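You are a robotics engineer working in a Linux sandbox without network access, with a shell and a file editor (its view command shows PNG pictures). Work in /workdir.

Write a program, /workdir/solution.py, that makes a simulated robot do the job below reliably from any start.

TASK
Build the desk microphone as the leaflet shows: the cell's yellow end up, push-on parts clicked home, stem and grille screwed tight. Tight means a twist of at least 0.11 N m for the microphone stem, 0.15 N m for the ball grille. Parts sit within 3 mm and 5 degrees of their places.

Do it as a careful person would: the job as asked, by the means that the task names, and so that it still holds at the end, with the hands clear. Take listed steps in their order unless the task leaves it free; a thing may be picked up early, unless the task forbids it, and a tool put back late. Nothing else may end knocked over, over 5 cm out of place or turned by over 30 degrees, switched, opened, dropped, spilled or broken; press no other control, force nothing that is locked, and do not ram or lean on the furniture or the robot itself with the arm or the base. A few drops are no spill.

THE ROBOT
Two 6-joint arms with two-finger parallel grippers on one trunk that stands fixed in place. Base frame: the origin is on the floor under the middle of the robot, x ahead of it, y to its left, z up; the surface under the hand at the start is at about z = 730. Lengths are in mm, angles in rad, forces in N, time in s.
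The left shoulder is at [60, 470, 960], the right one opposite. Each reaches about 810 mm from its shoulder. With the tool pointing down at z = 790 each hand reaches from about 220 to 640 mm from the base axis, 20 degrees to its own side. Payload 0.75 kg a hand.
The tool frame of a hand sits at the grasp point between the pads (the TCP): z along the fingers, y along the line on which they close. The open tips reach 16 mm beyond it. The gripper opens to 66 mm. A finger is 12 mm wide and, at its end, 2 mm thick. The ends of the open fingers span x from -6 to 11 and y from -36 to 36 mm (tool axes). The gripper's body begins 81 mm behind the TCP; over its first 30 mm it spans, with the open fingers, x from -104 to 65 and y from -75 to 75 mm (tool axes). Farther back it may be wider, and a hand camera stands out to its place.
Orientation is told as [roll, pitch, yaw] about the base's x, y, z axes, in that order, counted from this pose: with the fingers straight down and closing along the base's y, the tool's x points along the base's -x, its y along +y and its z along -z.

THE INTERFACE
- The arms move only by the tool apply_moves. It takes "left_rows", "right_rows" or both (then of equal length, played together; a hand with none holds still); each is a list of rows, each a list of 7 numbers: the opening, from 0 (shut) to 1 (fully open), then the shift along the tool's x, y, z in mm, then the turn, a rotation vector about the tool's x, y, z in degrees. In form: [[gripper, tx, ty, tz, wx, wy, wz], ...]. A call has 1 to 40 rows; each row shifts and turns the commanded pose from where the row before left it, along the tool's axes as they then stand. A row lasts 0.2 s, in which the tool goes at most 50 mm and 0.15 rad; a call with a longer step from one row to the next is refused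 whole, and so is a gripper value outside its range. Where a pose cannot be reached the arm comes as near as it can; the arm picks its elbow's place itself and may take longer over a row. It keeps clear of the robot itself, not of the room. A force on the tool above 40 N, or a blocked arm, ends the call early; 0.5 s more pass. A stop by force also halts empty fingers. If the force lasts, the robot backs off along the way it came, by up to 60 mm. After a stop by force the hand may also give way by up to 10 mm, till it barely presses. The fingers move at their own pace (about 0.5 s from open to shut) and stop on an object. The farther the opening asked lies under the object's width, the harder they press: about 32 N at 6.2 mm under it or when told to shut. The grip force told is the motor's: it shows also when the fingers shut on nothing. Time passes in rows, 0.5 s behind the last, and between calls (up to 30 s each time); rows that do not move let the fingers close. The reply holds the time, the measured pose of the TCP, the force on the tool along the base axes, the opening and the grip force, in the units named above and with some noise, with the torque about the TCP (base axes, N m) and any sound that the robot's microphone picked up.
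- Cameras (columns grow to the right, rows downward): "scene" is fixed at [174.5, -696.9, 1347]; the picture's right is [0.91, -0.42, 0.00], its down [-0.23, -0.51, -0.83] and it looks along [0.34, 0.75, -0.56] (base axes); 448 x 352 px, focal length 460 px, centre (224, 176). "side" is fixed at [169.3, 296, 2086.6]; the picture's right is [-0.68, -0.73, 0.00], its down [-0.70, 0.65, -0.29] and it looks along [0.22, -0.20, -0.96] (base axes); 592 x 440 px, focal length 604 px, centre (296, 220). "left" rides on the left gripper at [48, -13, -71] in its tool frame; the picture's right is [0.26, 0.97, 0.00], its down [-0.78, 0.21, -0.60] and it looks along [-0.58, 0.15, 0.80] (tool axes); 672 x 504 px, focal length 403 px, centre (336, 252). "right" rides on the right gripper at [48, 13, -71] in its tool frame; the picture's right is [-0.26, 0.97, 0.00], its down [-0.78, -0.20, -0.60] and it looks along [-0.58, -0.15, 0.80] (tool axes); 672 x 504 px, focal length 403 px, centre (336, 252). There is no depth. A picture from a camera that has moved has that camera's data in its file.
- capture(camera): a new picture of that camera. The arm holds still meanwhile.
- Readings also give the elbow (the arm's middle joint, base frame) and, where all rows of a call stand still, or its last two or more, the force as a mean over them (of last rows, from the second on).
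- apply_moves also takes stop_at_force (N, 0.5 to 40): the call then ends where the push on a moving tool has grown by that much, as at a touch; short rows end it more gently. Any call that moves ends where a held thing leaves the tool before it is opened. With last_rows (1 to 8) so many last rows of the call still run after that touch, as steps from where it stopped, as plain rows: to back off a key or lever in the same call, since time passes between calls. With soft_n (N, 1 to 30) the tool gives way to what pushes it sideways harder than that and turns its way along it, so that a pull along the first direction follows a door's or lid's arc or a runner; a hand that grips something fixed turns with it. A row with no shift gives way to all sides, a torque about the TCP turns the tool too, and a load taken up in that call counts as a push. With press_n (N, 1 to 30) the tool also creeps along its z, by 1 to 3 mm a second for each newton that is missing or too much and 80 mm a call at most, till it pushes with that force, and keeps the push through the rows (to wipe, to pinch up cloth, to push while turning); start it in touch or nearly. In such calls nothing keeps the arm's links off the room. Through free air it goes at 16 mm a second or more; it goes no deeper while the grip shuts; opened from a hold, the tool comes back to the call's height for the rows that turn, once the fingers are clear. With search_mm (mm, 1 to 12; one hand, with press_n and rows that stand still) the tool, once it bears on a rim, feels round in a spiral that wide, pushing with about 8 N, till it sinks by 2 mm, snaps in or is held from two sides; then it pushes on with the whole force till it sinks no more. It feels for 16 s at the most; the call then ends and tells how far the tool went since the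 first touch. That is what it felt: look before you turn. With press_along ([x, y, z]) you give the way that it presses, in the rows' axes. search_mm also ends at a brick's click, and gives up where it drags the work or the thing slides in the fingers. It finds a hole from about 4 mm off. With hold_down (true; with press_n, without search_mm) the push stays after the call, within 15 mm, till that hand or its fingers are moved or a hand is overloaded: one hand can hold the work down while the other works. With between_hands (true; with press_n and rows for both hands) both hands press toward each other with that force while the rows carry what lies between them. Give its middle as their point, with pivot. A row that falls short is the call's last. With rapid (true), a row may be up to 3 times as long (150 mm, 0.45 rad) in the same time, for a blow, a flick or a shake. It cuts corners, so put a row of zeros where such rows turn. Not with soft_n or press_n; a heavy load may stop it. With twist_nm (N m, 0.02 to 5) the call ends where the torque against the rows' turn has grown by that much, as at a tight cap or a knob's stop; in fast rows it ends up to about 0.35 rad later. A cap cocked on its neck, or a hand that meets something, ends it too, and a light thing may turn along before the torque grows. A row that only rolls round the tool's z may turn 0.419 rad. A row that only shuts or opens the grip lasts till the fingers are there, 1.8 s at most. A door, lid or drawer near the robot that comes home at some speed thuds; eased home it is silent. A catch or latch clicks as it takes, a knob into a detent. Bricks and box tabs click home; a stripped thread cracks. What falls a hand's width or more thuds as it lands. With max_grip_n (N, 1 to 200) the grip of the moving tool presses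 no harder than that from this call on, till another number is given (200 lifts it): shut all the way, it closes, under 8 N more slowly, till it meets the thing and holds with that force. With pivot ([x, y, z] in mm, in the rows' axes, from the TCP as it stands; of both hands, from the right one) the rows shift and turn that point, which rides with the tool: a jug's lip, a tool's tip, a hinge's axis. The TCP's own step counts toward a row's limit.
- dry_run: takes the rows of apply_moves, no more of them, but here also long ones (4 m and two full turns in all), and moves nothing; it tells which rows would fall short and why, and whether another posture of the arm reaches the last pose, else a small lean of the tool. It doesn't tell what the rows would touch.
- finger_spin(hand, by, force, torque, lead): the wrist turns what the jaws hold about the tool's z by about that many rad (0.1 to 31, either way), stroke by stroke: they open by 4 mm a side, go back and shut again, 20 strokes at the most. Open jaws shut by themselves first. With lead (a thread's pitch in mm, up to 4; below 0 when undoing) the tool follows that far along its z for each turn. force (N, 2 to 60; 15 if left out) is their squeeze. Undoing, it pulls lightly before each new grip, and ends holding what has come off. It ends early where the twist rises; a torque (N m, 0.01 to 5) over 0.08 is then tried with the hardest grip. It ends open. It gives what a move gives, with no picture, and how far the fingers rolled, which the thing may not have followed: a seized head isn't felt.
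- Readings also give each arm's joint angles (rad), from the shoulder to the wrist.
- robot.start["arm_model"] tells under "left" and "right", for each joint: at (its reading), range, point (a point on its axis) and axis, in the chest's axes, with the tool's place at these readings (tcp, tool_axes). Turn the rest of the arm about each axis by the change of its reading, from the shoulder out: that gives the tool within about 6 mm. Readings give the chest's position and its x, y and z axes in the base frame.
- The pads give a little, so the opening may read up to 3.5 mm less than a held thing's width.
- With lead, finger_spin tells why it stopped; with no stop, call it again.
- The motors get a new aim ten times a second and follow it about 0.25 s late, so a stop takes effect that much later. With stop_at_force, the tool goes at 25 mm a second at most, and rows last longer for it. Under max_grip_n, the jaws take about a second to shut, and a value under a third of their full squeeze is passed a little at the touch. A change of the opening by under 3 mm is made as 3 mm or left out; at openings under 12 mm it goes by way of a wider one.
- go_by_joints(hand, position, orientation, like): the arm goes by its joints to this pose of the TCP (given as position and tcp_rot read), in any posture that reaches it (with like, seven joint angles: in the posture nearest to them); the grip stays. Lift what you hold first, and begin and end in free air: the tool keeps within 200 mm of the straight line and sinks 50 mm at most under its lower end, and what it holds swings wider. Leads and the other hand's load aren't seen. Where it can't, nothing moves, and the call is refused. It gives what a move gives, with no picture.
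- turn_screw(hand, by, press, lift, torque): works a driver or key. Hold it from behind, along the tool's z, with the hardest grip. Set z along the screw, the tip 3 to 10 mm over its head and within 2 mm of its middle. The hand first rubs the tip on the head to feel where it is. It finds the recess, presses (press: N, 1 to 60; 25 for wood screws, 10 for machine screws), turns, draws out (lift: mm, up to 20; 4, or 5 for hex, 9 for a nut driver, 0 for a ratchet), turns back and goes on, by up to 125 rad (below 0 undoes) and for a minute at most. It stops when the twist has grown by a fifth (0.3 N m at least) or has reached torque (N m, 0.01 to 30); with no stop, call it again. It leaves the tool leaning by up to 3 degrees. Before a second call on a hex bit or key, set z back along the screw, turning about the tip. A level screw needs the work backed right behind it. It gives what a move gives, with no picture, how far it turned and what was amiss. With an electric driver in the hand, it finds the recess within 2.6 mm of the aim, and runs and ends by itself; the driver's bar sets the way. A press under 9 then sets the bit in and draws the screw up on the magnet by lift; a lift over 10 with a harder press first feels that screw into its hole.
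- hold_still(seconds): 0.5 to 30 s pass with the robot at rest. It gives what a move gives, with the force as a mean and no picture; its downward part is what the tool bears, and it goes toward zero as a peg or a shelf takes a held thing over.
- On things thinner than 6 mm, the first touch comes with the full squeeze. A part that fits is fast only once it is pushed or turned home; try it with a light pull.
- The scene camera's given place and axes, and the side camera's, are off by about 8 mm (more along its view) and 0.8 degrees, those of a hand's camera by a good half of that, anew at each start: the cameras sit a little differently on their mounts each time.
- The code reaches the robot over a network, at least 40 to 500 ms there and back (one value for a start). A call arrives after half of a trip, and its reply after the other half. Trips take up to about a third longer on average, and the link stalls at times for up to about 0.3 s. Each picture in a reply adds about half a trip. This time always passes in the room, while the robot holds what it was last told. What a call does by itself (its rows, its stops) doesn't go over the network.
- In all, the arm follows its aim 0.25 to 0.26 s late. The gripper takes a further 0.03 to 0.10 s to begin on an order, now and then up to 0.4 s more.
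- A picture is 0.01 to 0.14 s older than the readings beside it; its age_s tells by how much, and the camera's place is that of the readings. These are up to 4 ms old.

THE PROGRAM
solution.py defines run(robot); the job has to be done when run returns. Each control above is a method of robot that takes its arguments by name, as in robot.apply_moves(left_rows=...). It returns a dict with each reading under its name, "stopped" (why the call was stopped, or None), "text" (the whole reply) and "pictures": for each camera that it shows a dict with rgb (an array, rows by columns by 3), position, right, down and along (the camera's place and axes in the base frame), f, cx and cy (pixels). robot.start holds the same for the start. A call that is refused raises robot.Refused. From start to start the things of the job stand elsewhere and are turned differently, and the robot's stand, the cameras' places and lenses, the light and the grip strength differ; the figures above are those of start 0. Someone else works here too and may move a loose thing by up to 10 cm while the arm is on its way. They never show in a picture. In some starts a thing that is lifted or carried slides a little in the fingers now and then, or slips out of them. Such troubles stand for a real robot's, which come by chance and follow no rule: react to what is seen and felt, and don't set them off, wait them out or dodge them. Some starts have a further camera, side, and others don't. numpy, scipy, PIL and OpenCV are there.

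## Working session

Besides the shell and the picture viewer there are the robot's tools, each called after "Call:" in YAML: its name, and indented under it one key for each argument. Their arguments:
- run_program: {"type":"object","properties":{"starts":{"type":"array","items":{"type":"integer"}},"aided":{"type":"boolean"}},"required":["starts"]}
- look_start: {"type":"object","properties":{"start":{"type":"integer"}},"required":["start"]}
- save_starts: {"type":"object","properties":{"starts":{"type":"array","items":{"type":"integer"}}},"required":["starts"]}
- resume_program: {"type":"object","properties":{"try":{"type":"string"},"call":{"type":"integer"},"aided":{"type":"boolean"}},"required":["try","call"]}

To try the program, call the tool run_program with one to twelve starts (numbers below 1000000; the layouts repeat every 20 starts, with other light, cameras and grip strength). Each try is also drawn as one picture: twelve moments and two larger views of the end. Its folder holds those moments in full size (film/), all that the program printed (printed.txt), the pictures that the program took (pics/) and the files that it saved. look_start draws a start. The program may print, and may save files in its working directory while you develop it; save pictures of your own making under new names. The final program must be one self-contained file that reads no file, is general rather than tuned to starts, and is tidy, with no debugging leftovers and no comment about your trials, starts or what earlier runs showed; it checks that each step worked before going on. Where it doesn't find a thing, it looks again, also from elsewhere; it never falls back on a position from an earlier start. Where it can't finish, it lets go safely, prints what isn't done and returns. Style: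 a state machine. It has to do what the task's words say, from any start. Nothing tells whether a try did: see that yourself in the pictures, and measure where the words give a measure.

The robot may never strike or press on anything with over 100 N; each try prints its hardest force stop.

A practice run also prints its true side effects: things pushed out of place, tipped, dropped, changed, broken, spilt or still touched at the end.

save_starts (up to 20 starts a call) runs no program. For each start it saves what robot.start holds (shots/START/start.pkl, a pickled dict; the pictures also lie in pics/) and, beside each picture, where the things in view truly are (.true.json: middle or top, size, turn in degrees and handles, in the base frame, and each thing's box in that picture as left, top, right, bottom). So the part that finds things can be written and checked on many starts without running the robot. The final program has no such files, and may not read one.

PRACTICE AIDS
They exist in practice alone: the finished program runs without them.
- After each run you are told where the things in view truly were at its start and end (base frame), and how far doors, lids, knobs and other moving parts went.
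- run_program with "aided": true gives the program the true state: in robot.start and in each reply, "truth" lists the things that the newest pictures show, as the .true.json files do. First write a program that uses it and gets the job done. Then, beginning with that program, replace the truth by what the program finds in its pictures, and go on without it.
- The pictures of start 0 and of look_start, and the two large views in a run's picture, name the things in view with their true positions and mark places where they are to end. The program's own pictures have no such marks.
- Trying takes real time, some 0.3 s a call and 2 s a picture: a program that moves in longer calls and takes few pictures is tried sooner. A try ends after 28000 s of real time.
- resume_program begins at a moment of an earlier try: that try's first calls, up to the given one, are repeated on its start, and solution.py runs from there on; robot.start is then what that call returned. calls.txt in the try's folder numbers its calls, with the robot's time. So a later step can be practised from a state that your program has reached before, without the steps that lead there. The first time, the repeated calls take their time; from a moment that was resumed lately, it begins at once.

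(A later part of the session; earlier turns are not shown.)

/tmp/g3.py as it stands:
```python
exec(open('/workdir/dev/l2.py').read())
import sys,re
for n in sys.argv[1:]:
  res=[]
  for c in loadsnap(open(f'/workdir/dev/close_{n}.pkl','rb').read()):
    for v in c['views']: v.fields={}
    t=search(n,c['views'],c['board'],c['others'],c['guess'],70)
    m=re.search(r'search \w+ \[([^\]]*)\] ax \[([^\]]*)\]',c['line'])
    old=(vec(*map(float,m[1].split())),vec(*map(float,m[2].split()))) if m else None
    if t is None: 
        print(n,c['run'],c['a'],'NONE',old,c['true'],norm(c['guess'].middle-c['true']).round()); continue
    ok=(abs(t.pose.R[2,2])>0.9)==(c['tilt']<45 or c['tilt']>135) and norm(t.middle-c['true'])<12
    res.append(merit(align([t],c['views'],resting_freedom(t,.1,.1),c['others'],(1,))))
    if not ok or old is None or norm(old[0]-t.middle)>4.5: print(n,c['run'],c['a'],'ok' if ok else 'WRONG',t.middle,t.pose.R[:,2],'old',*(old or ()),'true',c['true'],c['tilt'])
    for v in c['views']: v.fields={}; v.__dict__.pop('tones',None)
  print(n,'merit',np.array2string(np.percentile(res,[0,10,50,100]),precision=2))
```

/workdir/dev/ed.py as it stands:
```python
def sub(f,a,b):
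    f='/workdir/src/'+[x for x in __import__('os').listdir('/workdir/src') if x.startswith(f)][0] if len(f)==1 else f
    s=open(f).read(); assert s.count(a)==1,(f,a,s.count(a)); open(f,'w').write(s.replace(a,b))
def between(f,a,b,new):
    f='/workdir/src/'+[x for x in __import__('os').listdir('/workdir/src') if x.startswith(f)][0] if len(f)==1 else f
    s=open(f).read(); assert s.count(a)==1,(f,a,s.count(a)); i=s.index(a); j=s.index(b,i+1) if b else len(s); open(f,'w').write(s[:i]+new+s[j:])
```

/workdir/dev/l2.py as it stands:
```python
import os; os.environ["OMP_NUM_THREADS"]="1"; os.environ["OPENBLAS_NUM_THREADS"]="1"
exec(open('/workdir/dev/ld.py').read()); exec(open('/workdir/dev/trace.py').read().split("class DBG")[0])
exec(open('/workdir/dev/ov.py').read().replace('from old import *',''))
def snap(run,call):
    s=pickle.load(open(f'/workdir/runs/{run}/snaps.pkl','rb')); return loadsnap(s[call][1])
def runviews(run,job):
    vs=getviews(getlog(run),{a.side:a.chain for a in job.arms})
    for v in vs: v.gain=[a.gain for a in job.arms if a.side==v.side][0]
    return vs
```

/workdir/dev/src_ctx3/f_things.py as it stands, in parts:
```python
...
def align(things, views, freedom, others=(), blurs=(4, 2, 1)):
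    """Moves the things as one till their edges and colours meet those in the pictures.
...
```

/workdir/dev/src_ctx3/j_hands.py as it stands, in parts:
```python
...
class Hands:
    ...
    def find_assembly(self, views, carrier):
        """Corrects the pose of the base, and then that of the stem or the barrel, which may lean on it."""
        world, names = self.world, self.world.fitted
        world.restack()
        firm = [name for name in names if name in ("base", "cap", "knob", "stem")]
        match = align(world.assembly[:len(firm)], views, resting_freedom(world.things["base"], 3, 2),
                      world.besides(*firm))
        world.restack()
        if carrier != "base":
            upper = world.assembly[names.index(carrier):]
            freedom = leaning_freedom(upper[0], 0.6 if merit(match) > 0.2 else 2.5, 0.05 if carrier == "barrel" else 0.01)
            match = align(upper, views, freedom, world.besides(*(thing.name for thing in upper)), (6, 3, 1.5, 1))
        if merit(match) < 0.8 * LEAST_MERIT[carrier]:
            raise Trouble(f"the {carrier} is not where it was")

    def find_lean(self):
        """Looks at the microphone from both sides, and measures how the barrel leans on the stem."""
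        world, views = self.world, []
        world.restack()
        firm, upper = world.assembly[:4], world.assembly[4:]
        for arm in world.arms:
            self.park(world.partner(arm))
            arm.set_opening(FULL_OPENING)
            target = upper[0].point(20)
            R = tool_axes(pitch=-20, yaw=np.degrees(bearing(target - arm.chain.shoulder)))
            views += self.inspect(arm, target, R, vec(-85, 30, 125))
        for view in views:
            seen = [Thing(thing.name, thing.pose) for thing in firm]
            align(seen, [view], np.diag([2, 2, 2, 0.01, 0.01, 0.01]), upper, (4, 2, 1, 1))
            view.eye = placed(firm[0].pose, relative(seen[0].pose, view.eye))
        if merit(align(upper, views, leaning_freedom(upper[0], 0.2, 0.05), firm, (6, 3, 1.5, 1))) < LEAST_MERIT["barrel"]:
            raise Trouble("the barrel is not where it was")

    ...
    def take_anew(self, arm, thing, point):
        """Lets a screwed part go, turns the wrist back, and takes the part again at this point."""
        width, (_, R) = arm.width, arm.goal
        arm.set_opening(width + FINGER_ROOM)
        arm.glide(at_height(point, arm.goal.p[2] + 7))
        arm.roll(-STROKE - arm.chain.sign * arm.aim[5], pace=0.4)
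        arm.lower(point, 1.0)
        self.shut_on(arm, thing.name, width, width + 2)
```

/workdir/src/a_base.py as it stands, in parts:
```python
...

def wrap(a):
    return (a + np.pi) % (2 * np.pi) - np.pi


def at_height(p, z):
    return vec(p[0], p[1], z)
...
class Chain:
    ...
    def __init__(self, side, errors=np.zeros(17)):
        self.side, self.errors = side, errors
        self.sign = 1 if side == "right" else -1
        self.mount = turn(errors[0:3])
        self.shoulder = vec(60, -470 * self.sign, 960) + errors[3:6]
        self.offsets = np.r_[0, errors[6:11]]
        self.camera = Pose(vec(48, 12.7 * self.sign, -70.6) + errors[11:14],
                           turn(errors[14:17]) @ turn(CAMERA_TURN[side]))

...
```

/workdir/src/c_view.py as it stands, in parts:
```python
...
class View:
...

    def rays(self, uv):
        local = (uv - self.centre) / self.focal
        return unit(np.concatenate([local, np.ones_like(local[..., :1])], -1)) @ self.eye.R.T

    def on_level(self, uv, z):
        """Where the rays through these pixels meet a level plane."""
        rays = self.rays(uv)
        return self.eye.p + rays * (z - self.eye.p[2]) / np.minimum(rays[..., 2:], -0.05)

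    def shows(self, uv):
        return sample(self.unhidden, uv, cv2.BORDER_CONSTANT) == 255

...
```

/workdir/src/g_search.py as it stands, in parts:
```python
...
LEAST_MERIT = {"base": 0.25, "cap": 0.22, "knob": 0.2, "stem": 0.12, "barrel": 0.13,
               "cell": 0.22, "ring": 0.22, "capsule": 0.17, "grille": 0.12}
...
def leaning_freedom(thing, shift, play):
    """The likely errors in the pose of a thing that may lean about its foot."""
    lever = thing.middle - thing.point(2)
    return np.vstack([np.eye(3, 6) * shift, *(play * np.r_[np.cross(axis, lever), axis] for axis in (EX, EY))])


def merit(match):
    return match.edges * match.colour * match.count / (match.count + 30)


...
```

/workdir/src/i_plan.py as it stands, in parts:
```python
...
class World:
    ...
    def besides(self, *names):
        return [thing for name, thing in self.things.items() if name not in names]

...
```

```bash
cd /workdir; cat src/k_job.py; cat dev/mk.sh; cat dev/sum.sh
```

```text
# ----------------------------------------------------------- state machine

# Poses of the left TCP (x, y, z, and roll, pitch, yaw in degrees); the right hand mirrors them.
CALIBRATION_POSES = ((380, 320, 1060, -25, -50, -15), (280, 270, 880, -25, -30, -20), (400, 80, 880, -5, -35, -55),
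                     (400, 60, 1040, -35, 5, -25), (360, 220, 960, 40, 0, -75), (270, 220, 870, 20, -30, -45),
                     (270, 180, 980, 15, -50, -55), (400, 50, 1040, -10, -50, 20))
SURVEY_POSES = ((310, 60, 1030, 0, 20, 0), (350, 230, 1060, 0, 20, -80), (320, 180, 1050, 0, 20, -20),
                (320, 390, 1040, 0, 20, -10), (300, 500, 1030, 0, 20, -20))
POSE_CHANGES = ((0, 0, 0, 0, 0, 0), (10, 35, 15, -5, 0, -5), (-35, 0, 5, 0, 0, 20), (-30, 30, -10, 5, -5, -15))
SEARCH_ORDER = ("barrel", "grille", "stem", "ring", "cap", "cell", "capsule", "knob")
TWIST_READING = {"stem": 0.24, "grille": 0.29}          # N m: the twist asked for, the wrist's friction and a margin
FIRM_PUSH, GRIPPED_PUSH, LEADING_PUSH = 30, 14, 4
MOST_TROUBLES = 9


class Job:
    """Each state is a method that returns the next state, or None when there is no more to do."""

    def __init__(self, robot):
        self.link = Link(robot)
        self.arms = [Arm(self.link, side) for side in ("left", "right")]
        self.world = self.hands = self.arm = self.name = self.place = self.trouble = None
        self.views, self.done, self.kinds = [], [], ()
        self.troubles, self.visits = Counter(), Counter()
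        self.turned, self.tight, self.clicks_due = 0.0, False, 0

    def run(self, state):
        while state:
            try:
                self.visits[state.__name__, self.name] += 1
                if self.visits[state.__name__, self.name] > 2 * MOST_TROUBLES:
                    return self.give_up(f"the {self.name} takes too many tries")
                state = state()
            except Exception as trouble:        # also a computation that fails on a poor picture
                self.troubles[len(self.done)] += 1
                if self.troubles[len(self.done)] > MOST_TROUBLES:
                    return self.give_up(trouble)
                state = self.recover if self.world else self.calibrate

    def use(self, arm):
        """Gives the work to one arm, and takes the other out of its way."""
        self.hands.park(self.world.partner(arm))
        self.arm = arm
        return arm

    def calibrate(self):
        """Looks at the leaflet and the mat from set postures, high over everything."""
        for arm in self.arms:
            arm.set_opening(FULL_OPENING)
            arm.sweep([left_or_mirrored(arm, *PARK)])
        views = {"leaflet": [], "mat": []}
        for arm in self.arms:
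            for subject, poses in (("leaflet", CALIBRATION_POSES), ("mat", SURVEY_POSES)):
                for pose in poses:
                    arm.sweep([left_or_mirrored(arm, *pose)])
                    views[subject].append(arm.look())
            arm.sweep([left_or_mirrored(arm, *PARK)])
        chains, leaflet = calibrate(views["leaflet"])
        self.views, everything = views["mat"], views["mat"] + views["leaflet"]
        for arm in self.arms:
            own = [view for view in everything if view.side == arm.side]
            arm.chain, arm.gain = chains[arm.side], white_balance(own)
            for view in own:
                view.gain = arm.gain
                view.place(arm.chain)
        self.world = World(self.arms, Board(everything, leaflet))
        self.hands = Hands(self.world)
        return self.identify

    def survey(self):
        """Looks over the whole mat again, each time from other places."""
        change = POSE_CHANGES[sum(self.troubles.values()) % len(POSE_CHANGES)]
        self.views = []
        for arm in self.arms:
            self.use(arm).set_opening(FULL_OPENING)
            for pose in SURVEY_POSES:
                q = left_or_mirrored(arm, *np.add(pose, change))
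                if within_limits(q, 0.05) and self.world.space(arm).clearance(q) > 25:
                    self.hands.travel(arm, q)
                    self.views.append(arm.look())
        return self.identify

    def identify(self):
        """Finds the base and all loose parts in the newest views of the mat."""
        world, views, before = self.world, self.views, dict(self.world.things)
        self.views = []
        self.hands.find_base(views)
        if before and norm(world.things["base"].middle - before["base"].middle) > 20:
            world.berth = None
        for name in SEARCH_ORDER:
            if name not in world.fitted:
                known = before.get(name)
                thing = search(name, views, world.board, world.besides(), known, rigour=1.5 if known else 1) or known
                if thing:
                    world.things[name] = thing
        missing = [name for name in PARTS if name not in world.things]
        if missing and sum(self.troubles.values()) < 2:
            raise Trouble(f"the {missing[0]} was not found")
        return self.choose

    def choose(self):
        """Decides what comes next: clearing the base's way, drawing it up, or the next part."""
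        world = self.world
        if "stem" in world.fitted:
            world.berth = world.stud
        elif world.berth is None:
            world.choose_berth()
        if norm((world.berth - world.stud)[:2]) > 22:
            self.name, self.kinds = world.blocker(), ("stand", "lay")
            return self.fetch if self.name else self.drag
        if len(self.done) == len(PARTS):
            return self.finish
        self.name, self.kinds = list(PARTS)[len(self.done)], ("seat", "stand", "lay")
        if self.name not in world.things:
            raise Trouble(f"the {self.name} was not found")
        return self.check if self.name in world.fitted else self.fetch

    def drag(self):
        """Draws the base to its berth by the stud."""
        world, hands, base = self.world, self.hands, self.world.things["base"]
        lane = np.linspace(world.stud, at_height(world.berth, world.stud[2]), 3) + 4 * UP
        grasp = world.reach(lane, vec(3, 0, FINGER_END), 30, self.arms, without=world.fitted)
        arm = self.use(grasp.arm)
        arm.set_opening(FULL_OPENING)
        hands.find_assembly(hands.inspect(arm, world.stud, grasp.R), "base")
        start, goal = world.stud + 4 * UP, at_height(world.berth, world.stud[2] + 4)
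        arm.use_tip(grasp.tip)
        arm.set_opening(grasp.opening)
        hands.come_down(arm, start, grasp.R, 35, 1.5)
        hands.shut_on(arm, "stud", 9, 10)
        way = unit(goal - start)
        for _ in range(25):
            here = arm.pose.p
            if (goal - here) @ way < 4:
                break
            error = start + way * min((here - start) @ way + 30, norm(goal - start)) - here
            arm.glide(arm.goal.p + error * (1, 1, 0.5) * min(1, 30 / norm(error)), pace=6)
        world.shift_assembly(arm.pose.p - start)
        hands.let_go(arm, world.stud[2] + 20)
        arm.set_opening(FULL_OPENING)
        views = hands.inspect(arm, base.middle, grasp.R, EMPTY_SIGHT + vec(-15, 0, 50))
        turn_to_match(world.assembly, views, world.stud)
        hands.find_assembly(views, "base")
        return self.choose

    def fetch(self):
        """Looks at the part from close by and picks it up."""
        world, hands, name = self.world, self.hands, self.name
        guess = world.things[name]
        grasp = world.plan(guess, self.kinds)
        if grasp is None:
            del world.things[name]
            raise Trouble(f"there is no way to take the {name}")
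        world.tried.append(grasp)
        arm = self.use(grasp.arm)
        arm.set_opening(FULL_OPENING)
        views, rigour = hands.inspect(arm, guess.middle, grasp.R), 0.55 if self.troubles[len(self.done)] else 1
        thing = search(name, views, world.board, world.besides(name), guess, 70, rigour)
        if thing is None:
            del world.things[name]
            raise Trouble(f"the {name} is not where it was seen")
        world.things[name], axis = thing, thing.pose.R[:, 2]
        if norm(thing.middle - guess.middle) > 10 or axis @ guess.pose.R[:, 2] < 0.97:
            return self.choose
        grip = (grasp.point - guess.pose.p) @ guess.pose.R[:, 2]
        yaw = bearing(axis) - bearing(guess.pose.R[:, 2]) if abs(axis[2]) < 0.5 else 0
        hands.take(arm, thing, grasp._replace(point=thing.point(grip), R=rot_z(yaw) @ grasp.R))
        held = Thing(name, relative(arm.chain.tool(arm.q), world.things.pop(name).pose))
        point, axis = held.point(grip), held.pose.R[:, 2]
        held.move(point, np.r_[-point[1] * EY, rotvec(swing(axis, unit(axis * (1, 0, 1))))])
        arm.held, world.tried = held, []
        hands.watch_held(arm, [arm.look()], 1.2)
        arm.glide(arm.goal.p + 40 * UP)
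        return self.carry

    def carry(self):
        """Decides where the held part goes."""
        arm = self.arm
        if not arm.holds():
            raise Trouble(f"the {self.name} has left the hand")
        pads = vec(3, 0, FINGER_END - PARTS[self.name].bite)
        arm.use_tip(arm.held.point((pads - arm.held.pose.p) @ arm.held.pose.R[:, 2]))
        self.place = self.world.destination(arm, arm.held, arm.tip, self.kinds)
        if self.place.kind is None:
            raise Trouble(f"there is no place for the {self.name}")
        return self.offer if self.place.kind == "seat" else self.set_down

    def set_down(self):
        """Stands or lays the held part on a free spot, to be taken from there in a better way."""
        world, hands, arm, (_, kind, point, R) = self.world, self.hands, self.arm, self.place
        wanted = R @ arm.held.pose.R[:, 2]
        hands.travel(arm, arm.joints(point + 40 * UP, R))
        with contextlib.suppress(Trouble):
            hands.watch_held(arm, [arm.look()], 0.4)
        R = swing(R @ arm.held.pose.R[:, 2], wanted) @ R
        depth = -np.min((skin_of([arm.held], 400)[0] - arm.tip) @ R[2])
        point = at_height(point, BOARD_Z + depth)
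        hands.hover(arm, point + 37 * UP, R)
        arm.lower(point + 7 * UP, 4.0)
        arm.push(point - 8 * UP, 4)
        thing = Thing(self.name, placed(arm.chain.tool(arm.q), arm.held.pose))
        resting = UP if kind == "stand" else unit(at_height(wanted, 0))
        thing.move(thing.middle, np.r_[0, 0, 0, rotvec(swing(thing.pose.R[:, 2], resting))])
        world.things[self.name] = thing
        hands.let_go(arm, prism_corners(thing)[:, 2].max())
        return self.choose

    def offer(self):
        """Leads the held part onto its place, and pushes it as far home as the grip allows."""
        world, hands, arm, name, part = self.world, self.hands, self.arm, self.name, PARTS[self.name]
        sight = vec(8, 32, max(arm.held.pose.p[2], FINGER_END) + 45)
        views = hands.inspect(arm, world.seat(name, part.meets).p, self.place.R, sight)
        hands.watch_held(arm, views, 0.4)
        hands.find_assembly(views, part.carrier)
        mouth, axis = world.seat(name, part.meets).p, world.things[part.carrier].pose.R[:, 2]
        R, grip = swing(self.place.R @ arm.held.pose.R[:, 2], axis) @ self.place.R, arm.tip
        arm.use_tip(arm.held.pose.p)
        hands.hover(arm, mouth + 26 * UP, R)
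        arm.lower(mouth + 2 * axis)
        self.turned, self.tight, clicks = 0.0, False, self.link.clicks
        if arm.push(world.seat(name, part.rests).p, LEADING_PUSH, axis, wiggles=4) > 0.4 * (part.meets - part.rests):
            arm.relax()
            arm.glide(at_height(arm.goal.p, mouth[2] + 25))
            if self.visits["offer", name] % 3 == 0:
                raise Trouble(f"the {name} does not go onto its place")
            return self.carry
        if part.fixing == "click" and self.link.clicks == clicks or name == "ring":
            most = FIRM_PUSH if name == "barrel" else LEADING_PUSH if name == "ring" else GRIPPED_PUSH
            arm.push(world.seat(name, part.home - 4).p, most, axis)
        self.clicks_due = max(self.clicks_due, clicks) + (part.fixing == "click")
        arm.use_tip(grip)
        arm.held = None
        world.mount(name)
        if name == "stem":
            return self.screw
        hands.let_go(arm, world.things[name].point(SHAPES[name].height)[2] + part.rests - part.home)
        return self.screw if part.fixing == "screw" else self.check

    def press(self):
        """Clicks the part, and what is under it, home with the finger ends: on its top, or on its shoulder."""
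        world, hands, arm, name = self.world, self.hands, self.arm, self.name
        shoulder = {"barrel": 61, "ring": 11}.get(name)
        point = world.things[name].point(shoulder or SHAPES[name].height)
        grasp = world.reach([point], vec(3, 0, FINGER_END), 40 if shoulder else 0, [arm])
        arm.use_tip(grasp.tip)
        arm.set_opening(grasp.opening)
        hands.come_down(arm, point + 4 * UP, grasp.R, 55 if shoulder else 24)
        arm.set_opening(0)
        clicks = self.link.clicks
        arm.push(point - 7 * UP, FIRM_PUSH)
        if self.link.clicks == clicks and self.visits["press", name] > 1:
            self.clicks_due = clicks
        hands.let_go(arm, world.things[name].point(SHAPES[name].height)[2])
        return self.check

    def screw(self):
        """Screws the part tight.  The other hand keeps the barrel from turning with the grille."""
        world, hands, name, part = self.world, self.hands, self.name, PARTS[self.name]
        thing, arm = world.things[name], self.arm
        holder = world.partner(world.builder) if part.carrier == "barrel" else None
        if holder:
            hands.hold_barrel(self.use(holder))
        if holder or arm.opening > 0:
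            arm = self.arm = world.builder if holder else self.use(world.builder)
            grasp = world.reach([thing.point(part.grips[0])], vec(0.5, 0, FINGER_END - part.bite),
                                2 * thing.shape.radius + FINGER_ROOM, [arm], [0])
            arm.set_opening(FULL_OPENING)
            views = hands.inspect(arm, thing.point(part.grips[0]), grasp.R)
            align([thing], views, np.eye(3, 6) * 4, world.besides(name))
            hands.take(arm, thing, grasp._replace(point=thing.point(part.grips[0])))
        for angle in hands.turn_tight(arm, thing, self.turned, TWIST_READING[name]):
            self.turned += angle
        self.tight = True
        arm.set_opening(arm.width + FINGER_ROOM)
        hands.let_go(arm, thing.point(thing.shape.height)[2])
        if holder:
            hands.leave_barrel(holder)
        return self.check

    def straighten(self):
        """Takes the leaning barrel by its top, its ring or its grille, and swings it upright about its foot."""
        world, hands, arm = self.world, self.hands, self.use(self.arm)
        thing = world.things[{"cell": "barrel", "capsule": "ring"}.get(self.name, self.name)]
        part, foot = PARTS[thing.name], world.things["barrel"].point(2)
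        grasp = world.reach([thing.point(part.grips[0])], vec(3, 0, FINGER_END - part.bite),
                            2 * thing.shape.radius + FINGER_ROOM, [arm])
        hands.take(arm, thing, grasp)
        (p, R), closing = arm.pose, grasp.R[:, 1]
        upright = swing(unit(grasp.point + closing * ((p - grasp.point) @ closing) - foot), UP)
        arm.goal = Pose(arm.goal.p, upright @ R)
        for _ in range(4):
            arm.advance(foot + upright @ (p - foot) - UP)
        hands.let_go(arm, world.things[self.name].point(SHAPES[self.name].height)[2])
        return self.check

    def check(self):
        """Looks whether the part is at its place, and sends it back to be pressed or screwed if need be."""
        world, hands, name, part = self.world, self.hands, self.name, PARTS[self.name]
        top = world.things[name].point(SHAPES[name].height)
        arm = self.use(self.arm)
        grasp = world.reach([top + 40 * UP], vec(3, 0, FINGER_END), FULL_OPENING, [arm])
        arm.set_opening(FULL_OPENING)
        views = hands.inspect(arm, top - 12 * UP, grasp.R)
        hands.find_assembly(views, "base" if name in ("cap", "knob") else "barrel" if part.carrier == "barrel" else name)
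        thing = Thing(name, world.things[name].pose)
        match = align([thing], views, np.diag([1.0, 1.0, 4.0, 0, 0, 0])[:3], world.besides(name))
        offset = thing.pose.p - world.things[name].pose.p
        if merit(match) < 0.7 * LEAST_MERIT[name] or norm(offset[:2]) > 3:
            world.unmount(name)
            self.clicks_due -= part.fixing == "click"
            raise Trouble(f"the {name} is not at its place")
        if part.fixing == "screw" and not self.tight:
            return self.screw
        if name == "grille":
            hands.find_lean()
        if world.lean > (0.9 if name == "grille" else 3) and self.visits["straighten", name] < 6:
            return self.straighten
        if part.fixing != "screw" and offset[2] > 2.5 or self.link.clicks < self.clicks_due and name != "stem":
            return self.press
        self.done.append(name)
        return self.choose

    def recover(self):
        """Frees both hands; a part that is still held is put down, and then all is looked at anew."""
        for arm in self.arms:
            if not arm.holds():
                arm.held = None
                arm.set_opening(arm.width + FINGER_ROOM)
            arm.relax()
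            if self.world.space(arm).clearance(arm.q) < 20:
                level = arm.pose.R[2, 2] > -0.25 and not arm.held
                arm.glide(arm.goal.p + (-65 * arm.goal.R[:, 2] if level else 60 * UP))
        if self.arm and self.arm.held:
            self.kinds = ("stand", "lay")
            return self.carry
        return self.survey

    def finish(self):
        for arm in self.arms:
            self.hands.park(arm)
        print("The microphone is built.")

    def give_up(self, reason):
        """Puts down what is held, takes the hands away and tells what is left to do."""
            if self.arm and self.arm.holds():
                self.kinds = ("stand", "lay")
                self.carry()
                self.set_down()
        for arm in self.arms:
                if arm.holds():
                    arm.lower(at_height(arm.pose.p, TABLE_Z))
                arm.relax()
                arm.held = None
                arm.set_opening(FULL_OPENING)
                arm.glide(arm.goal.p + 60 * UP)
                if self.hands:
                    self.hands.park(arm)
        print(f"Stopped because {reason}. Not done: {', '.join(name for name in PARTS if name not in self.done)}.")


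def run(robot):
    job = Job(robot)
    job.run(job.calibrate)
#!/bin/bash
# usage: mk.sh [extra python line ...]
cd /workdir; cat src/*.py dev/wrap.py dev/trace.py > solution.py
for l in "$@"; do echo "$l" >> solution.py; done
python -m pyflakes solution.py 2>/dev/null | head; python -c "import ast;ast.parse(open('solution.py').read())"
#!/bin/bash
# usage: sum.sh RUNNUMBER : compact state list per start
for d in /workdir/runs/$1_start*; do echo "--- $(basename $d)"; python - "$d" <<'PY'
import sys,re
L=open(sys.argv[1]+'/dbg.txt').read().split('\n'); out=[]; last=None; ends={}
for l in L:
    m=re.match(r'\s*(\d+) == (\w+) ?(\w*) t=(\d+)',l)
    if m:
        c,st,n,t=m.groups()
        if st in('choose','carry','identify','calibrate'): continue
        if n!=last and st not in ('finish',): out.append(f'| {n}@{c}:'); last=n
        out.append(dict(fetch='F',set_down='D',offer='O',check='C',press='P',screw='S',straighten='ST',recover='R',survey='SV',drag='drag').get(st,st+f' t={t} n={c}'))
    elif '!!' in l: out.append('['+l.split()[0]+' '+l.split('TROUBLE')[1].split('@')[0].strip()+']')
    elif 'heard' in l and 'thud' in l: out.append('{thud '+l.split()[0]+'}')
    elif 'Traceback' in l: out.append('CRASH')
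    elif ' END ' in l:
        m=re.search(r'END (\w+) true \[([^\]]*)\] tilt (\d+)',l)
        if m: ends[m[1]]=([float(x) for x in m[2].split()],m[3])
print(' '.join(out))
if 'stem' in ends:
    s=ends['stem'][0]; Z=dict(cap=773,knob=774,stem=800,barrel=868,cell=893,ring=889,capsule=918,grille=922)
    print('   END',' '.join(f"{n}:z{ends[n][0][2]-Z[n]:+.0f}"+(f",xy{ends[n][0][0]-s[0]:+.0f}{ends[n][0][1]-s[1]:+.0f}" if n in('barrel','grille') else '')+(f",t{ends[n][1]}" if ends[n][1]!='0' else '') for n in Z if n in ends))
PY
done
```

```bash
cd /workdir; cp -r src dev/src_ctx4; awk 'length>120{print FILENAME": "FNR": "length}' src/*.py; cat > /tmp/unused.py <<'E'
import ast,glob,collections
src=''.join(open(f).read() for f in sorted(glob.glob('/workdir/src/*.py')))
t=ast.parse(src)
loads=collections.Counter()
for n in ast.walk(t):
    if isinstance(n,ast.Name) and isinstance(n.ctx,ast.Load): loads[n.id]+=1
    if isinstance(n,ast.Attribute) and isinstance(n.ctx,ast.Load): loads['.'+n.attr]+=1
for n in t.body:
    if isinstance(n,(ast.FunctionDef,ast.ClassDef)) and not loads[n.name]: print('unused def',n.name)
    if isinstance(n,ast.Assign):
        for m in ast.walk(n):
            if isinstance(m,ast.Name) and isinstance(m.ctx,ast.Store) and not loads[m.id]: print('unused const',m.id)
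    if isinstance(n,(ast.Import,ast.ImportFrom)):
        for a in n.names:
            if not loads[a.asname or a.name]: print('unused import',a.name)
    if isinstance(n,ast.ClassDef):
        for m in n.body:
            if isinstance(m,ast.FunctionDef) and not loads['.'+m.name] and not m.name.startswith('__'): print('unused method',n.name,m.name)
for n in ast.walk(t):
    if isinstance(n,ast.Attribute) and isinstance(n.ctx,ast.Store) and not loads['.'+n.attr]: print('unused attr',n.attr)
    if isinstance(n,ast.FunctionDef):
        l={m.id for m in ast.walk(n) if isinstance(m,ast.Name) and isinstance(m.ctx,ast.Load)}
        s={m.id for m in ast.walk(n) if isinstance(m,ast.Name) and isinstance(m.ctx,ast.Store)}|{a.arg for a in n.args.args}
        for x in s-l-{'_','self'}: print('unused local',n.name,x)
E
python /tmp/unused.py; cat dev/wrap.py; sed -n 1,200p dev/trace.py
```

```text
src/j_hands.py: 66: 122
src/j_hands.py: 86: 122
src/k_job.py: 306: 121
unused def wrap
unused method View on_level
unused def run
unused local prominence tally
unused local take_anew R
unused attr trouble
unused attr errors


import pickle, time
np.set_printoptions(suppress=True,linewidth=220,precision=2)
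TR={}
def things(o):
    t=o['truth']; t=t['things'] if isinstance(t,dict) else t
    return {a['name'].split()[-1]:a for a in t}
class Log:
    def __init__(s,robot):
        s.r=robot; s.log=[]; s.start=robot.start; s.Refused=robot.Refused; s.add('start',{},robot.start)
    def add(s,n,k,o):
        d={a:b for a,b in o.items() if a!='pictures'}
        d['pictures']={c:{**{a:b for a,b in p.items() if a!='rgb'},'png':cv2.imencode('.png',p['rgb'][:,:,::-1])[1]} for c,p in o.get('pictures',{}).items() if c in ('left','right')}
        s.log.append(dict(name=n,args=k,out=d))
        if o.get('truth'): TR.update(things(o))
    def __getattr__(s,n):
        f=getattr(s.r,n)
        def g(**k):
            o=f(**k); s.add(n,k,o)
            return o
        return g
    def save(s): pickle.dump(s.log,open('log.pkl','wb'))


import pickle, time, traceback, io, os
np.set_printoptions(suppress=True,linewidth=220,precision=1)
_G=globals()
class _P(pickle.Pickler):
    def persistent_id(s,o):
        if isinstance(o,type) and _G.get(o.__name__) is o: return ('g',o.__name__)
        if isinstance(o,Shape): return ('s',[k for k,v in SHAPES.items() if v is o][0])
        if type(o).__name__=='Log': return ('r',)
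class _U(pickle.Unpickler):
    def persistent_load(s,i): return _G[i[1]] if i[0]=='g' else SHAPES[i[1]] if i[0]=='s' else s.robot
def loadsnap(blob,robot=None):
    u=_U(io.BytesIO(blob)); u.robot=robot; World.tried=[]; return u.load()
class DBG: f=None; r=None; job=None; snaps={}; depth=0
def dbg(*a):
    if DBG.f: print(f'{DBG.r.n():4d}','  '*DBG.depth+' '.join(str(x) for x in a),file=DBG.f,flush=True)
def _tr(n):
    t=TR.get(n); return '' if not t else f"true {np.array(t['centre'])} tilt {t.get('tilt')} yaw {t.get('yaw')}"
def _th(t): return 'None' if t is None else f"{t.name} {t.middle} ax {np.array2string(t.pose.R[:,2],precision=3)}"
def _wrap(owner,name,show,before=None):
    f=owner[name] if isinstance(owner,dict) else getattr(owner,name)
    @functools.wraps(f)
    def g(*a,**k):
        t=time.process_time(); b=before(*a,**k) if before else None
        o=f(*a,**k); s=show(o,b,*a,**k); t=time.process_time()-t
        if s: dbg(s,f'({t:.1f}s)' if t>2 else '')
        return o
    if isinstance(owner,dict): owner[name]=g
    else: setattr(owner,name,g)
def _state(name):
    f=getattr(Job,name)
    @functools.wraps(f)
    def g(job):
        if not job.views:
            rd=job.link.readings; job.link.readings={k:v for k,v in rd.items() if k not in('pictures','truth')}
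            b=io.BytesIO(); _P(b).dump(job); job.link.readings=rd; DBG.snaps.setdefault(DBG.r.n(),(name,b.getvalue()))
        DBG.depth=0; dbg('==',name,job.name or '',f"t={job.link.readings['clock']:.0f}"); DBG.depth=1
        if STOP and STOP(name,job): return None
        try:
            if name=='carry' and job.name in DROPS and job.arm.holds() and (job.name not in('stem','barrel') or job.visits['carry',job.name]>=DROPS.get('nth',1)):
                up=DROPS.pop(job.name); a=job.arm
                if up>0:
                    for ang in (DROPS.get('tilt',0),-DROPS.get('tilt',0),0):
                        R=a.goal.R@rot_y(np.radians(ang)); q=a.chain.joints(a.goal.p+UP*up-R@a.tip,R)
                        if within_limits(q,0.05) and np.abs(q-a.q).max()<1.8 and job.world.space(a).clearance(q)>12:
                            job.hands.hover(a,a.goal.p+UP*up,R); break
                dbg('DROP',job.name,up); a.set_opening(a.width+7); a.set_opening(0); raise Trouble('dropped on purpose')
            return f(job)
        except Trouble as e:
            dbg('!! TROUBLE',e,'@',' < '.join(f'{x.name}' for x in traceback.extract_tb(e.__traceback__)[::-1] if x.name!='g')); raise
        except Exception: dbg(traceback.format_exc()); raise
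    setattr(Job,name,g)
STOP=None; RESUME=None; DROPS={}
def _F(a): return f"F{a.reading('ft_force')} w{a.width}"
def _mm(m): return f'e{m.edges:.2f} c{m.colour:.2f} n{m.count} m{merit(m):.2f}'
def install():
    for n in 'calibrate survey identify choose drag fetch carry set_down offer press screw straighten check recover finish'.split():
        if hasattr(Job,n): _state(n)
    _wrap(Arm,'lower',lambda o,b,a,p,*r,**k:f'lower {a.side[0]} to {p} miss {a.pose.p-p} n{DBG.r.n()-b} trim {a.trim*1e3} {_F(a)}',lambda *a,**k:DBG.r.n())
    _wrap(Arm,'push',lambda o,b,a,p,m,*r,**k:f'push {a.side[0]} {m}N miss {a.pose.p-p} n{DBG.r.n()-b} clicks {a.link.clicks} {_F(a)}',lambda *a,**k:DBG.r.n())
    _wrap(Arm,'roll',lambda o,b,a,an,*r,**k:f"roll {an:.2f} Tz {a.reading('wrist_torque')[2]:.2f} lag {a.chain.sign*(a.aim-a.q)[5]*1e3:.0f} at {a.pose.p} {_F(a)} clicks {a.link.clicks}")
    _wrap(Hands,'shut_on',lambda o,b,h,a,n,*r,**k:f"shut {a.side[0]} {n} at {a.pose.p} {_F(a)} grip {a.reading('grasp_force')}")
    _wrap(_G,'search',lambda o,b,n,*r,**k:f'search {_th(o) if o else n+" NONE"} {_mm(DBG.ms.get(id(o))) if o else max([merit(m) for m in DBG.ms.values()],default=0)} {_tr(n)}',lambda *a,**k:(setattr(DBG,'quiet',1),setattr(DBG,'ms',{})))
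    def al(o,b,things,views,fr,*r,**k):
        DBG.ms[id(things[0])]=o; DBG.keep.append(things[0]); DBG.keep=DBG.keep[-30:]
        if any(x.name=='search' for x in traceback.extract_stack(limit=8)): return
        t=things[0]; hand=not views[0].tool.p.any(); d=''
        if hand and t.name in TR and DBG.job.arm: d=f"true {(np.array(TR[t.name]['centre'])-DBG.job.arm.chain.tool(views[-1].q).p)@DBG.job.arm.chain.tool(views[-1].q).R}"
        return f"align{'(hand)' if hand else ''} x{len(things)} {_th(t)} moved {t.middle-b} {_mm(o)} {d if hand else _tr(t.name)}"
    DBG.ms={}; DBG.keep=[]
    _wrap(_G,'align',al,lambda things,*a,**k:things[0].middle)
    _wrap(World,'choose_berth',lambda o,b,w:f'berth {w.berth} from {w.stud}')
    def pl(o,b,w,t,kinds=None):
        if w is DBG.job.world: return f'plan {t.name} '+(f'{o.arm.side} cost {o.cost:.1f} lean {np.degrees(np.arccos(min(1,-o.R[2,2]))):.0f} open {o.opening:.0f} q {np.array2string(o.arm.chain.joints(o.point-o.R@o.tip,o.R),precision=2)}' if o else 'NONE')
    _wrap(World,'plan',pl)
    _wrap(World,'destination',lambda o,b,w,a,h,t,k,*r:None if r else f'dest {o.kind} {o.point} cost {o.cost:.1f} slant {slant(h):.0f}')
    _wrap(Space,'route',lambda o,b,*a:f'route {len(o)} stops' if len(o)>3 else None)
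    _wrap(Link,'call',lambda o,b,l,c,**k:(f"{c} STOPPED {o['stopped']}" if o.get('stopped') else f"heard {o['heard']}" if o.get('heard') and o['heard']!='snap' else f"SHORT {o['text'][:200]}" if 'short' in o.get('text','') else None))
def run(robot):
    r=Log(robot); DBG.r=r; DBG.f=open('dbg.txt','w'); DBG.snaps={}; r.base=0; r.n=lambda: len(r.log)-1+r.base
    install()
    try:
        if RESUME:
            snaps=pickle.load(open(f'/workdir/runs/{RESUME[0]}/snaps.pkl','rb')); name,blob=snaps[RESUME[1]]; r.base=RESUME[1]
            DBG.snaps={k:v for k,v in snaps.items() if k<=RESUME[1]}
            job=DBG.job=loadsnap(blob,r); job.run(getattr(job,RESUME[2] if len(RESUME)>2 else name))
        else:
            job=DBG.job=Job(r); job.run(job.calibrate)
        if TR:
            for cam in ('left','scene'): r.capture(camera=cam)
            DBG.depth=0
            for n in ['base',*PARTS]: dbg('END',n,_tr(n))
    except Exception:
        dbg(traceback.format_exc()); raise
    finally:
        r.save(); pickle.dump(DBG.snaps,open('snaps.pkl','wb'))
```

```bash
cd /workdir; cat dev/ed.py; grep -n "wrap(\|on_level\|\.errors\|\.trouble\b" -r dev/*.py /tmp/g3.py | head -20; ls start0/pics; ls v | head -50
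```

```text
def sub(f,a,b):
    f='/workdir/src/'+[x for x in __import__('os').listdir('/workdir/src') if x.startswith(f)][0] if len(f)==1 else f
    s=open(f).read(); assert s.count(a)==1,(f,a,s.count(a)); open(f,'w').write(s.replace(a,b))
def between(f,a,b,new):
    f='/workdir/src/'+[x for x in __import__('os').listdir('/workdir/src') if x.startswith(f)][0] if len(f)==1 else f
    s=open(f).read(); assert s.count(a)==1,(f,a,s.count(a)); i=s.index(a); j=s.index(b,i+1) if b else len(s); open(f,'w').write(s[:i]+new+s[j:])
dev/trace.py:21:def _wrap(owner,name,show,before=None):
dev/trace.py:60:    _wrap(Arm,'lower',lambda o,b,a,p,*r,**k:f'lower {a.side[0]} to {p} miss {a.pose.p-p} n{DBG.r.n()-b} trim {a.trim*1e3} {_F(a)}',lambda *a,**k:DBG.r.n())
dev/trace.py:61:    _wrap(Arm,'push',lambda o,b,a,p,m,*r,**k:f'push {a.side[0]} {m}N miss {a.pose.p-p} n{DBG.r.n()-b} clicks {a.link.clicks} {_F(a)}',lambda *a,**k:DBG.r.n())
dev/trace.py:62:    _wrap(Arm,'roll',lambda o,b,a,an,*r,**k:f"roll {an:.2f} Tz {a.reading('wrist_torque')[2]:.2f} lag {a.chain.sign*(a.aim-a.q)[5]*1e3:.0f} at {a.pose.p} {_F(a)} clicks {a.link.clicks}")
dev/trace.py:63:    _wrap(Hands,'shut_on',lambda o,b,h,a,n,*r,**k:f"shut {a.side[0]} {n} at {a.pose.p} {_F(a)} grip {a.reading('grasp_force')}")
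dev/trace.py:64:    _wrap(_G,'search',lambda o,b,n,*r,**k:f'search {_th(o) if o else n+" NONE"} {_mm(DBG.ms.get(id(o))) if o else max([merit(m) for m in DBG.ms.values()],default=0)} {_tr(n)}',lambda *a,**k:(setattr(DBG,'quiet',1),setattr(DBG,'ms',{})))
dev/trace.py:72:    _wrap(_G,'align',al,lambda things,*a,**k:things[0].middle)
dev/trace.py:73:    _wrap(World,'choose_berth',lambda o,b,w:f'berth {w.berth} from {w.stud}')
dev/trace.py:76:    _wrap(World,'plan',pl)
dev/trace.py:77:    _wrap(World,'destination',lambda o,b,w,a,h,t,k,*r:None if r else f'dest {o.kind} {o.point} cost {o.cost:.1f} slant {slant(h):.0f}')
dev/trace.py:78:    _wrap(Space,'route',lambda o,b,*a:f'route {len(o)} stops' if len(o)>3 else None)
dev/trace.py:79:    _wrap(Link,'call',lambda o,b,l,c,**k:(f"{c} STOPPED {o['stopped']}" if o.get('stopped') else f"heard {o['heard']}" if o.get('heard') and o['heard']!='snap' else f"SHORT {o['text'][:200]}" if 'short' in o.get('text','') else None))
000_left.json
000_left.png
000_right.json
000_right.png
000_scene.json
000_scene.png
000_side.json
000_side.png
a.png
b.png
barrel.png
base.png
cap.png
capsule.png
cell.png
grille.png
knob.png
ring.png
scene0.png
scene1.png
stem.png
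tex.png
```

View /workdir/v/tex.png

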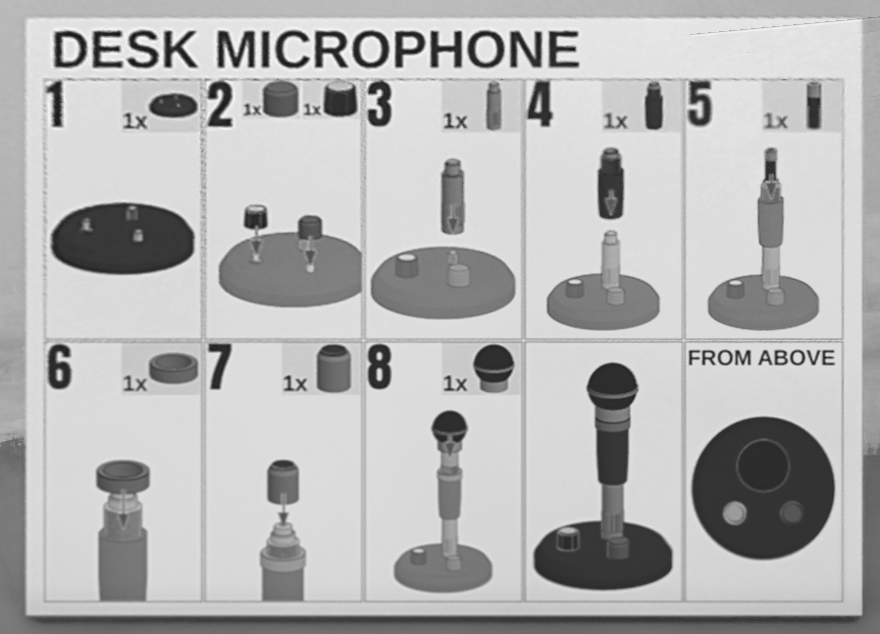

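View /workdir/start0/pics/000_side.png

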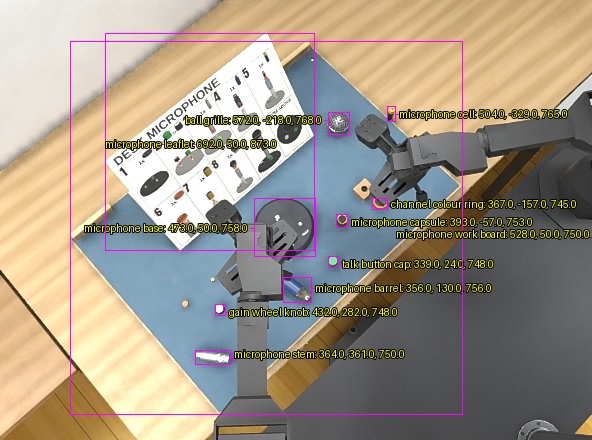

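```bash
cd /workdir; python - <<'E'
exec(open('/workdir/dev/ed.py').read())
sub('a','''def wrap(a):
    return (a + np.pi) % (2 * np.pi) - np.pi


''','')
sub('a','''        self.side, self.errors = side, errors
        self.sign = 1 if side == "right" else -1
''','''        self.side, self.sign = side, 1 if side == "right" else -1
''')
between('c','    def on_level(self, uv, z):','    def shows(self','')
between('c','    def rays(self, uv):','    def shows(self','')
sub('j','''        width, (_, R) = arm.width, arm.goal
''','''        width = arm.width
''')
sub('j','''            freedom = leaning_freedom(upper[0], 0.6 if merit(match) > 0.2 else 2.5, 0.05 if carrier == "barrel" else 0.01)
            match = align(upper, views, freedom, world.besides(*(thing.name for thing in upper)), (6, 3, 1.5, 1))
''','''            shift, play = 0.6 if merit(match) > 0.2 else 2.5, 0.05 if carrier == "barrel" else 0.01
            others = world.besides(*(thing.name for thing in upper))
            match = align(upper, views, leaning_freedom(upper[0], shift, play), others, (6, 3, 1.5, 1))
''')
sub('j','''        if merit(align(upper, views, leaning_freedom(upper[0], 0.2, 0.05), firm, (6, 3, 1.5, 1))) < LEAST_MERIT["barrel"]:
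''','''        match = align(upper, views, leaning_freedom(upper[0], 0.2, 0.05), firm, (6, 3, 1.5, 1))
        if merit(match) < LEAST_MERIT["barrel"]:
''')
sub('k','''        hands.find_assembly(views, "base" if name in ("cap", "knob") else "barrel" if part.carrier == "barrel" else name)
''','''        hands.find_assembly(views, name if name in ("stem", "barrel") else part.carrier)
''')
sub('k','''self.world = self.hands = self.arm = self.name = self.place = self.trouble = None''','''self.world = self.hands = self.arm = self.name = self.place = None''')
E
python /tmp/unused.py; awk 'length>120{print FILENAME": "FNR": "length}' src/*.py; grep -n "\.rays(" -r src dev/*.py | head
dev/mk.sh "DROPS={n:15 for n in ('cap','knob','cell','ring','capsule','grille')}; DROPS['tilt']=50"
```

```text
unused def run
unused local prominence tally
```

Call:
run_program:
  starts: [79,48,63,74]
  aided: true

```text
start 79: the program ran to its end; ended at 1972 s after 1309 calls; force stops 0; side effects: none; picture: runs/043_start79/film.png
truly, at the start (base frame, mm): microphone cell middle [351.0, 60.0, 765.0], turned 163.0 degrees; channel colour ring middle [422.0, -234.0, 745.0], turned 149.0 degrees; gain wheel knob middle [375.0, 342.0, 741.0], turned 2.0 degrees; talk button cap middle [450.0, 184.0, 748.0], turned -153.0 degrees; microphone stem middle [508.0, 216.0, 750.0], turned 91.0 degrees; microphone barrel middle [430.0, 262.0, 756.0], turned 39.0 degrees; ball grille middle [505.0, -243.0, 768.0], turned -85.0 degrees; microphone capsule middle [405.0, -404.0, 753.0], turned 150.0 degrees; microphone base middle [423.0, -50.0, 758.0], turned -90.0 degrees; microphone work board middle [478.0, -50.0, 750.0], turned -90.0 degrees; microphone leaflet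 middle [642.0, -50.0, 873.0], turned -90.0 degrees
truly, at the end (base frame, mm): microphone cell middle [293.0, 46.0, 893.0], turned 165.0 degrees; channel colour ring middle [293.0, 46.0, 889.0], turned -97.0 degrees; gain wheel knob middle [239.0, 47.0, 774.0], turned -6.0 degrees; talk button cap middle [267.0, -1.0, 773.0], turned -61.0 degrees; microphone stem middle [293.0, 46.0, 800.0], turned 20.0 degrees; microphone barrel middle [293.0, 46.0, 868.0], turned 52.0 degrees; ball grille middle [505.0, -243.0, 768.0], turned -85.0 degrees; microphone capsule middle [374.0, -412.0, 753.0], turned 60.0 degrees
Stopped because the capsule was not found. Not done: capsule, grille.

start 48: the program ran to its end; ended at 2181 s after 1336 calls; force stops 0; side effects: none; picture: runs/043_start48/film.png
truly, at the start (base frame, mm): microphone cell middle [422.0, -274.0, 765.0], turned -163.0 degrees; channel colour ring middle [307.0, -46.0, 745.0], turned 21.0 degrees; gain wheel knob middle [374.0, 242.0, 748.0], turned 15.0 degrees; talk button cap middle [316.0, 81.0, 748.0], turned 116.0 degrees; microphone stem middle [302.0, 349.0, 750.0], turned 125.0 degrees; microphone barrel middle [469.0, 441.0, 756.0], turned -153.0 degrees; ball grille middle [505.0, -196.0, 768.0], turned 141.0 degrees; microphone capsule middle [486.0, -269.0, 753.0], turned 73.0 degrees; microphone base middle [423.0, 100.0, 758.0], turned -90.0 degrees; microphone work board middle [478.0, 100.0, 750.0], turned -90.0 degrees; microphone leaflet middle [642.0, 100.0, 873.0], turned -90.0 degrees
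truly, at the end (base frame, mm): microphone cell middle [309.0, 79.0, 893.0], turned 115.0 degrees; channel colour ring middle [310.0, 80.0, 889.0], turned -3.0 degrees; gain wheel knob middle [261.0, 104.0, 774.0], turned -61.0 degrees; talk button cap middle [265.0, 48.0, 773.0], turned 156.0 degrees; microphone stem middle [309.0, 79.0, 800.0], turned -25.0 degrees; microphone barrel middle [309.0, 80.0, 868.0], turned 59.0 degrees; ball grille middle [309.0, 80.0, 922.0], turned 134.0 degrees; microphone capsule middle [309.0, 80.0, 918.0], turned 149.0 degrees; microphone base middle [287.0, 78.0, 758.0], turned -86.0 degrees
The microphone is built.

start 63: the program ran to its end; ended at 2492 s after 1520 calls; force stops 0; side effects: none; picture: runs/043_start63/film.png
truly, at the start (base frame, mm): microphone cell middle [360.0, -150.0, 765.0], turned 176.0 degrees; channel colour ring middle [468.0, -262.0, 745.0], turned 94.0 degrees; gain wheel knob middle [487.0, 57.0, 748.0], turned -53.0 degrees; talk button cap middle [364.0, -74.0, 748.0], turned 66.0 degrees; microphone stem middle [353.0, 307.0, 750.0], turned -121.0 degrees; microphone barrel middle [442.0, 128.0, 756.0], turned 8.0 degrees; ball grille middle [556.0, -270.0, 768.0], turned 96.0 degrees; microphone capsule middle [510.0, -390.0, 753.0], turned -26.0 degrees; microphone base middle [473.0, -50.0, 758.0], turned -90.0 degrees; microphone work board middle [528.0, -50.0, 750.0], turned -90.0 degrees
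truly, at the end (base frame, mm): microphone cell middle [357.0, 53.0, 894.0], turned -113.0 degrees; channel colour ring middle [356.0, 53.0, 890.0], turned -116.0 degrees; gain wheel knob middle [306.0, 70.0, 774.0], turned -146.0 degrees; talk button cap middle [318.0, 15.0, 773.0], turned 86.0 degrees; microphone stem middle [357.0, 53.0, 800.0], turned -10.0 degrees; microphone barrel middle [357.0, 53.0, 868.0], turned 48.0 degrees; ball grille middle [357.0, 54.0, 922.0], turned 21.0 degrees
The microphone is built.

start 74: the program ran to its end; ended at 2447 s after 1372 calls; force stops 0; side effects: none; picture: runs/043_start74/film.png
truly, at the start (base frame, mm): microphone cell middle [391.0, -169.0, 765.0], turned 46.0 degrees; channel colour ring middle [325.0, -312.0, 745.0], turned -117.0 degrees; gain wheel knob middle [453.0, 54.0, 748.0], turned -38.0 degrees; talk button cap middle [490.0, 109.0, 748.0], turned -164.0 degrees; microphone stem middle [399.0, 148.0, 750.0], turned -162.0 degrees; microphone barrel middle [438.0, 312.0, 756.0], turned 52.0 degrees; ball grille middle [537.0, -313.0, 768.0], turned 97.0 degrees; microphone capsule middle [486.0, -399.0, 753.0], turned -9.0 degrees; microphone base middle [423.0, -50.0, 758.0], turned -90.0 degrees; microphone work board middle [478.0, -50.0, 750.0], turned -90.0 degrees; microphone leaflet middle [642.0, -50.0, 873.0], turned -90.0 degrees
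truly, at the end (base frame, mm): microphone cell middle [304.0, 45.0, 893.0], turned -139.0 degrees; channel colour ring middle [304.0, 44.0, 889.0], turned 64.0 degrees; gain wheel knob middle [250.0, 44.0, 774.0], turned -144.0 degrees; talk button cap middle [280.0, -4.0, 773.0], turned 162.0 degrees; microphone stem middle [304.0, 44.0, 800.0], turned -10.0 degrees; microphone barrel middle [304.0, 44.0, 868.0], turned 43.0 degrees; ball grille middle [304.0, 45.0, 922.0], turned -106.0 degrees; microphone capsule middle [304.0, 45.0, 918.0], turned 4.0 degrees
The microphone is built.
```

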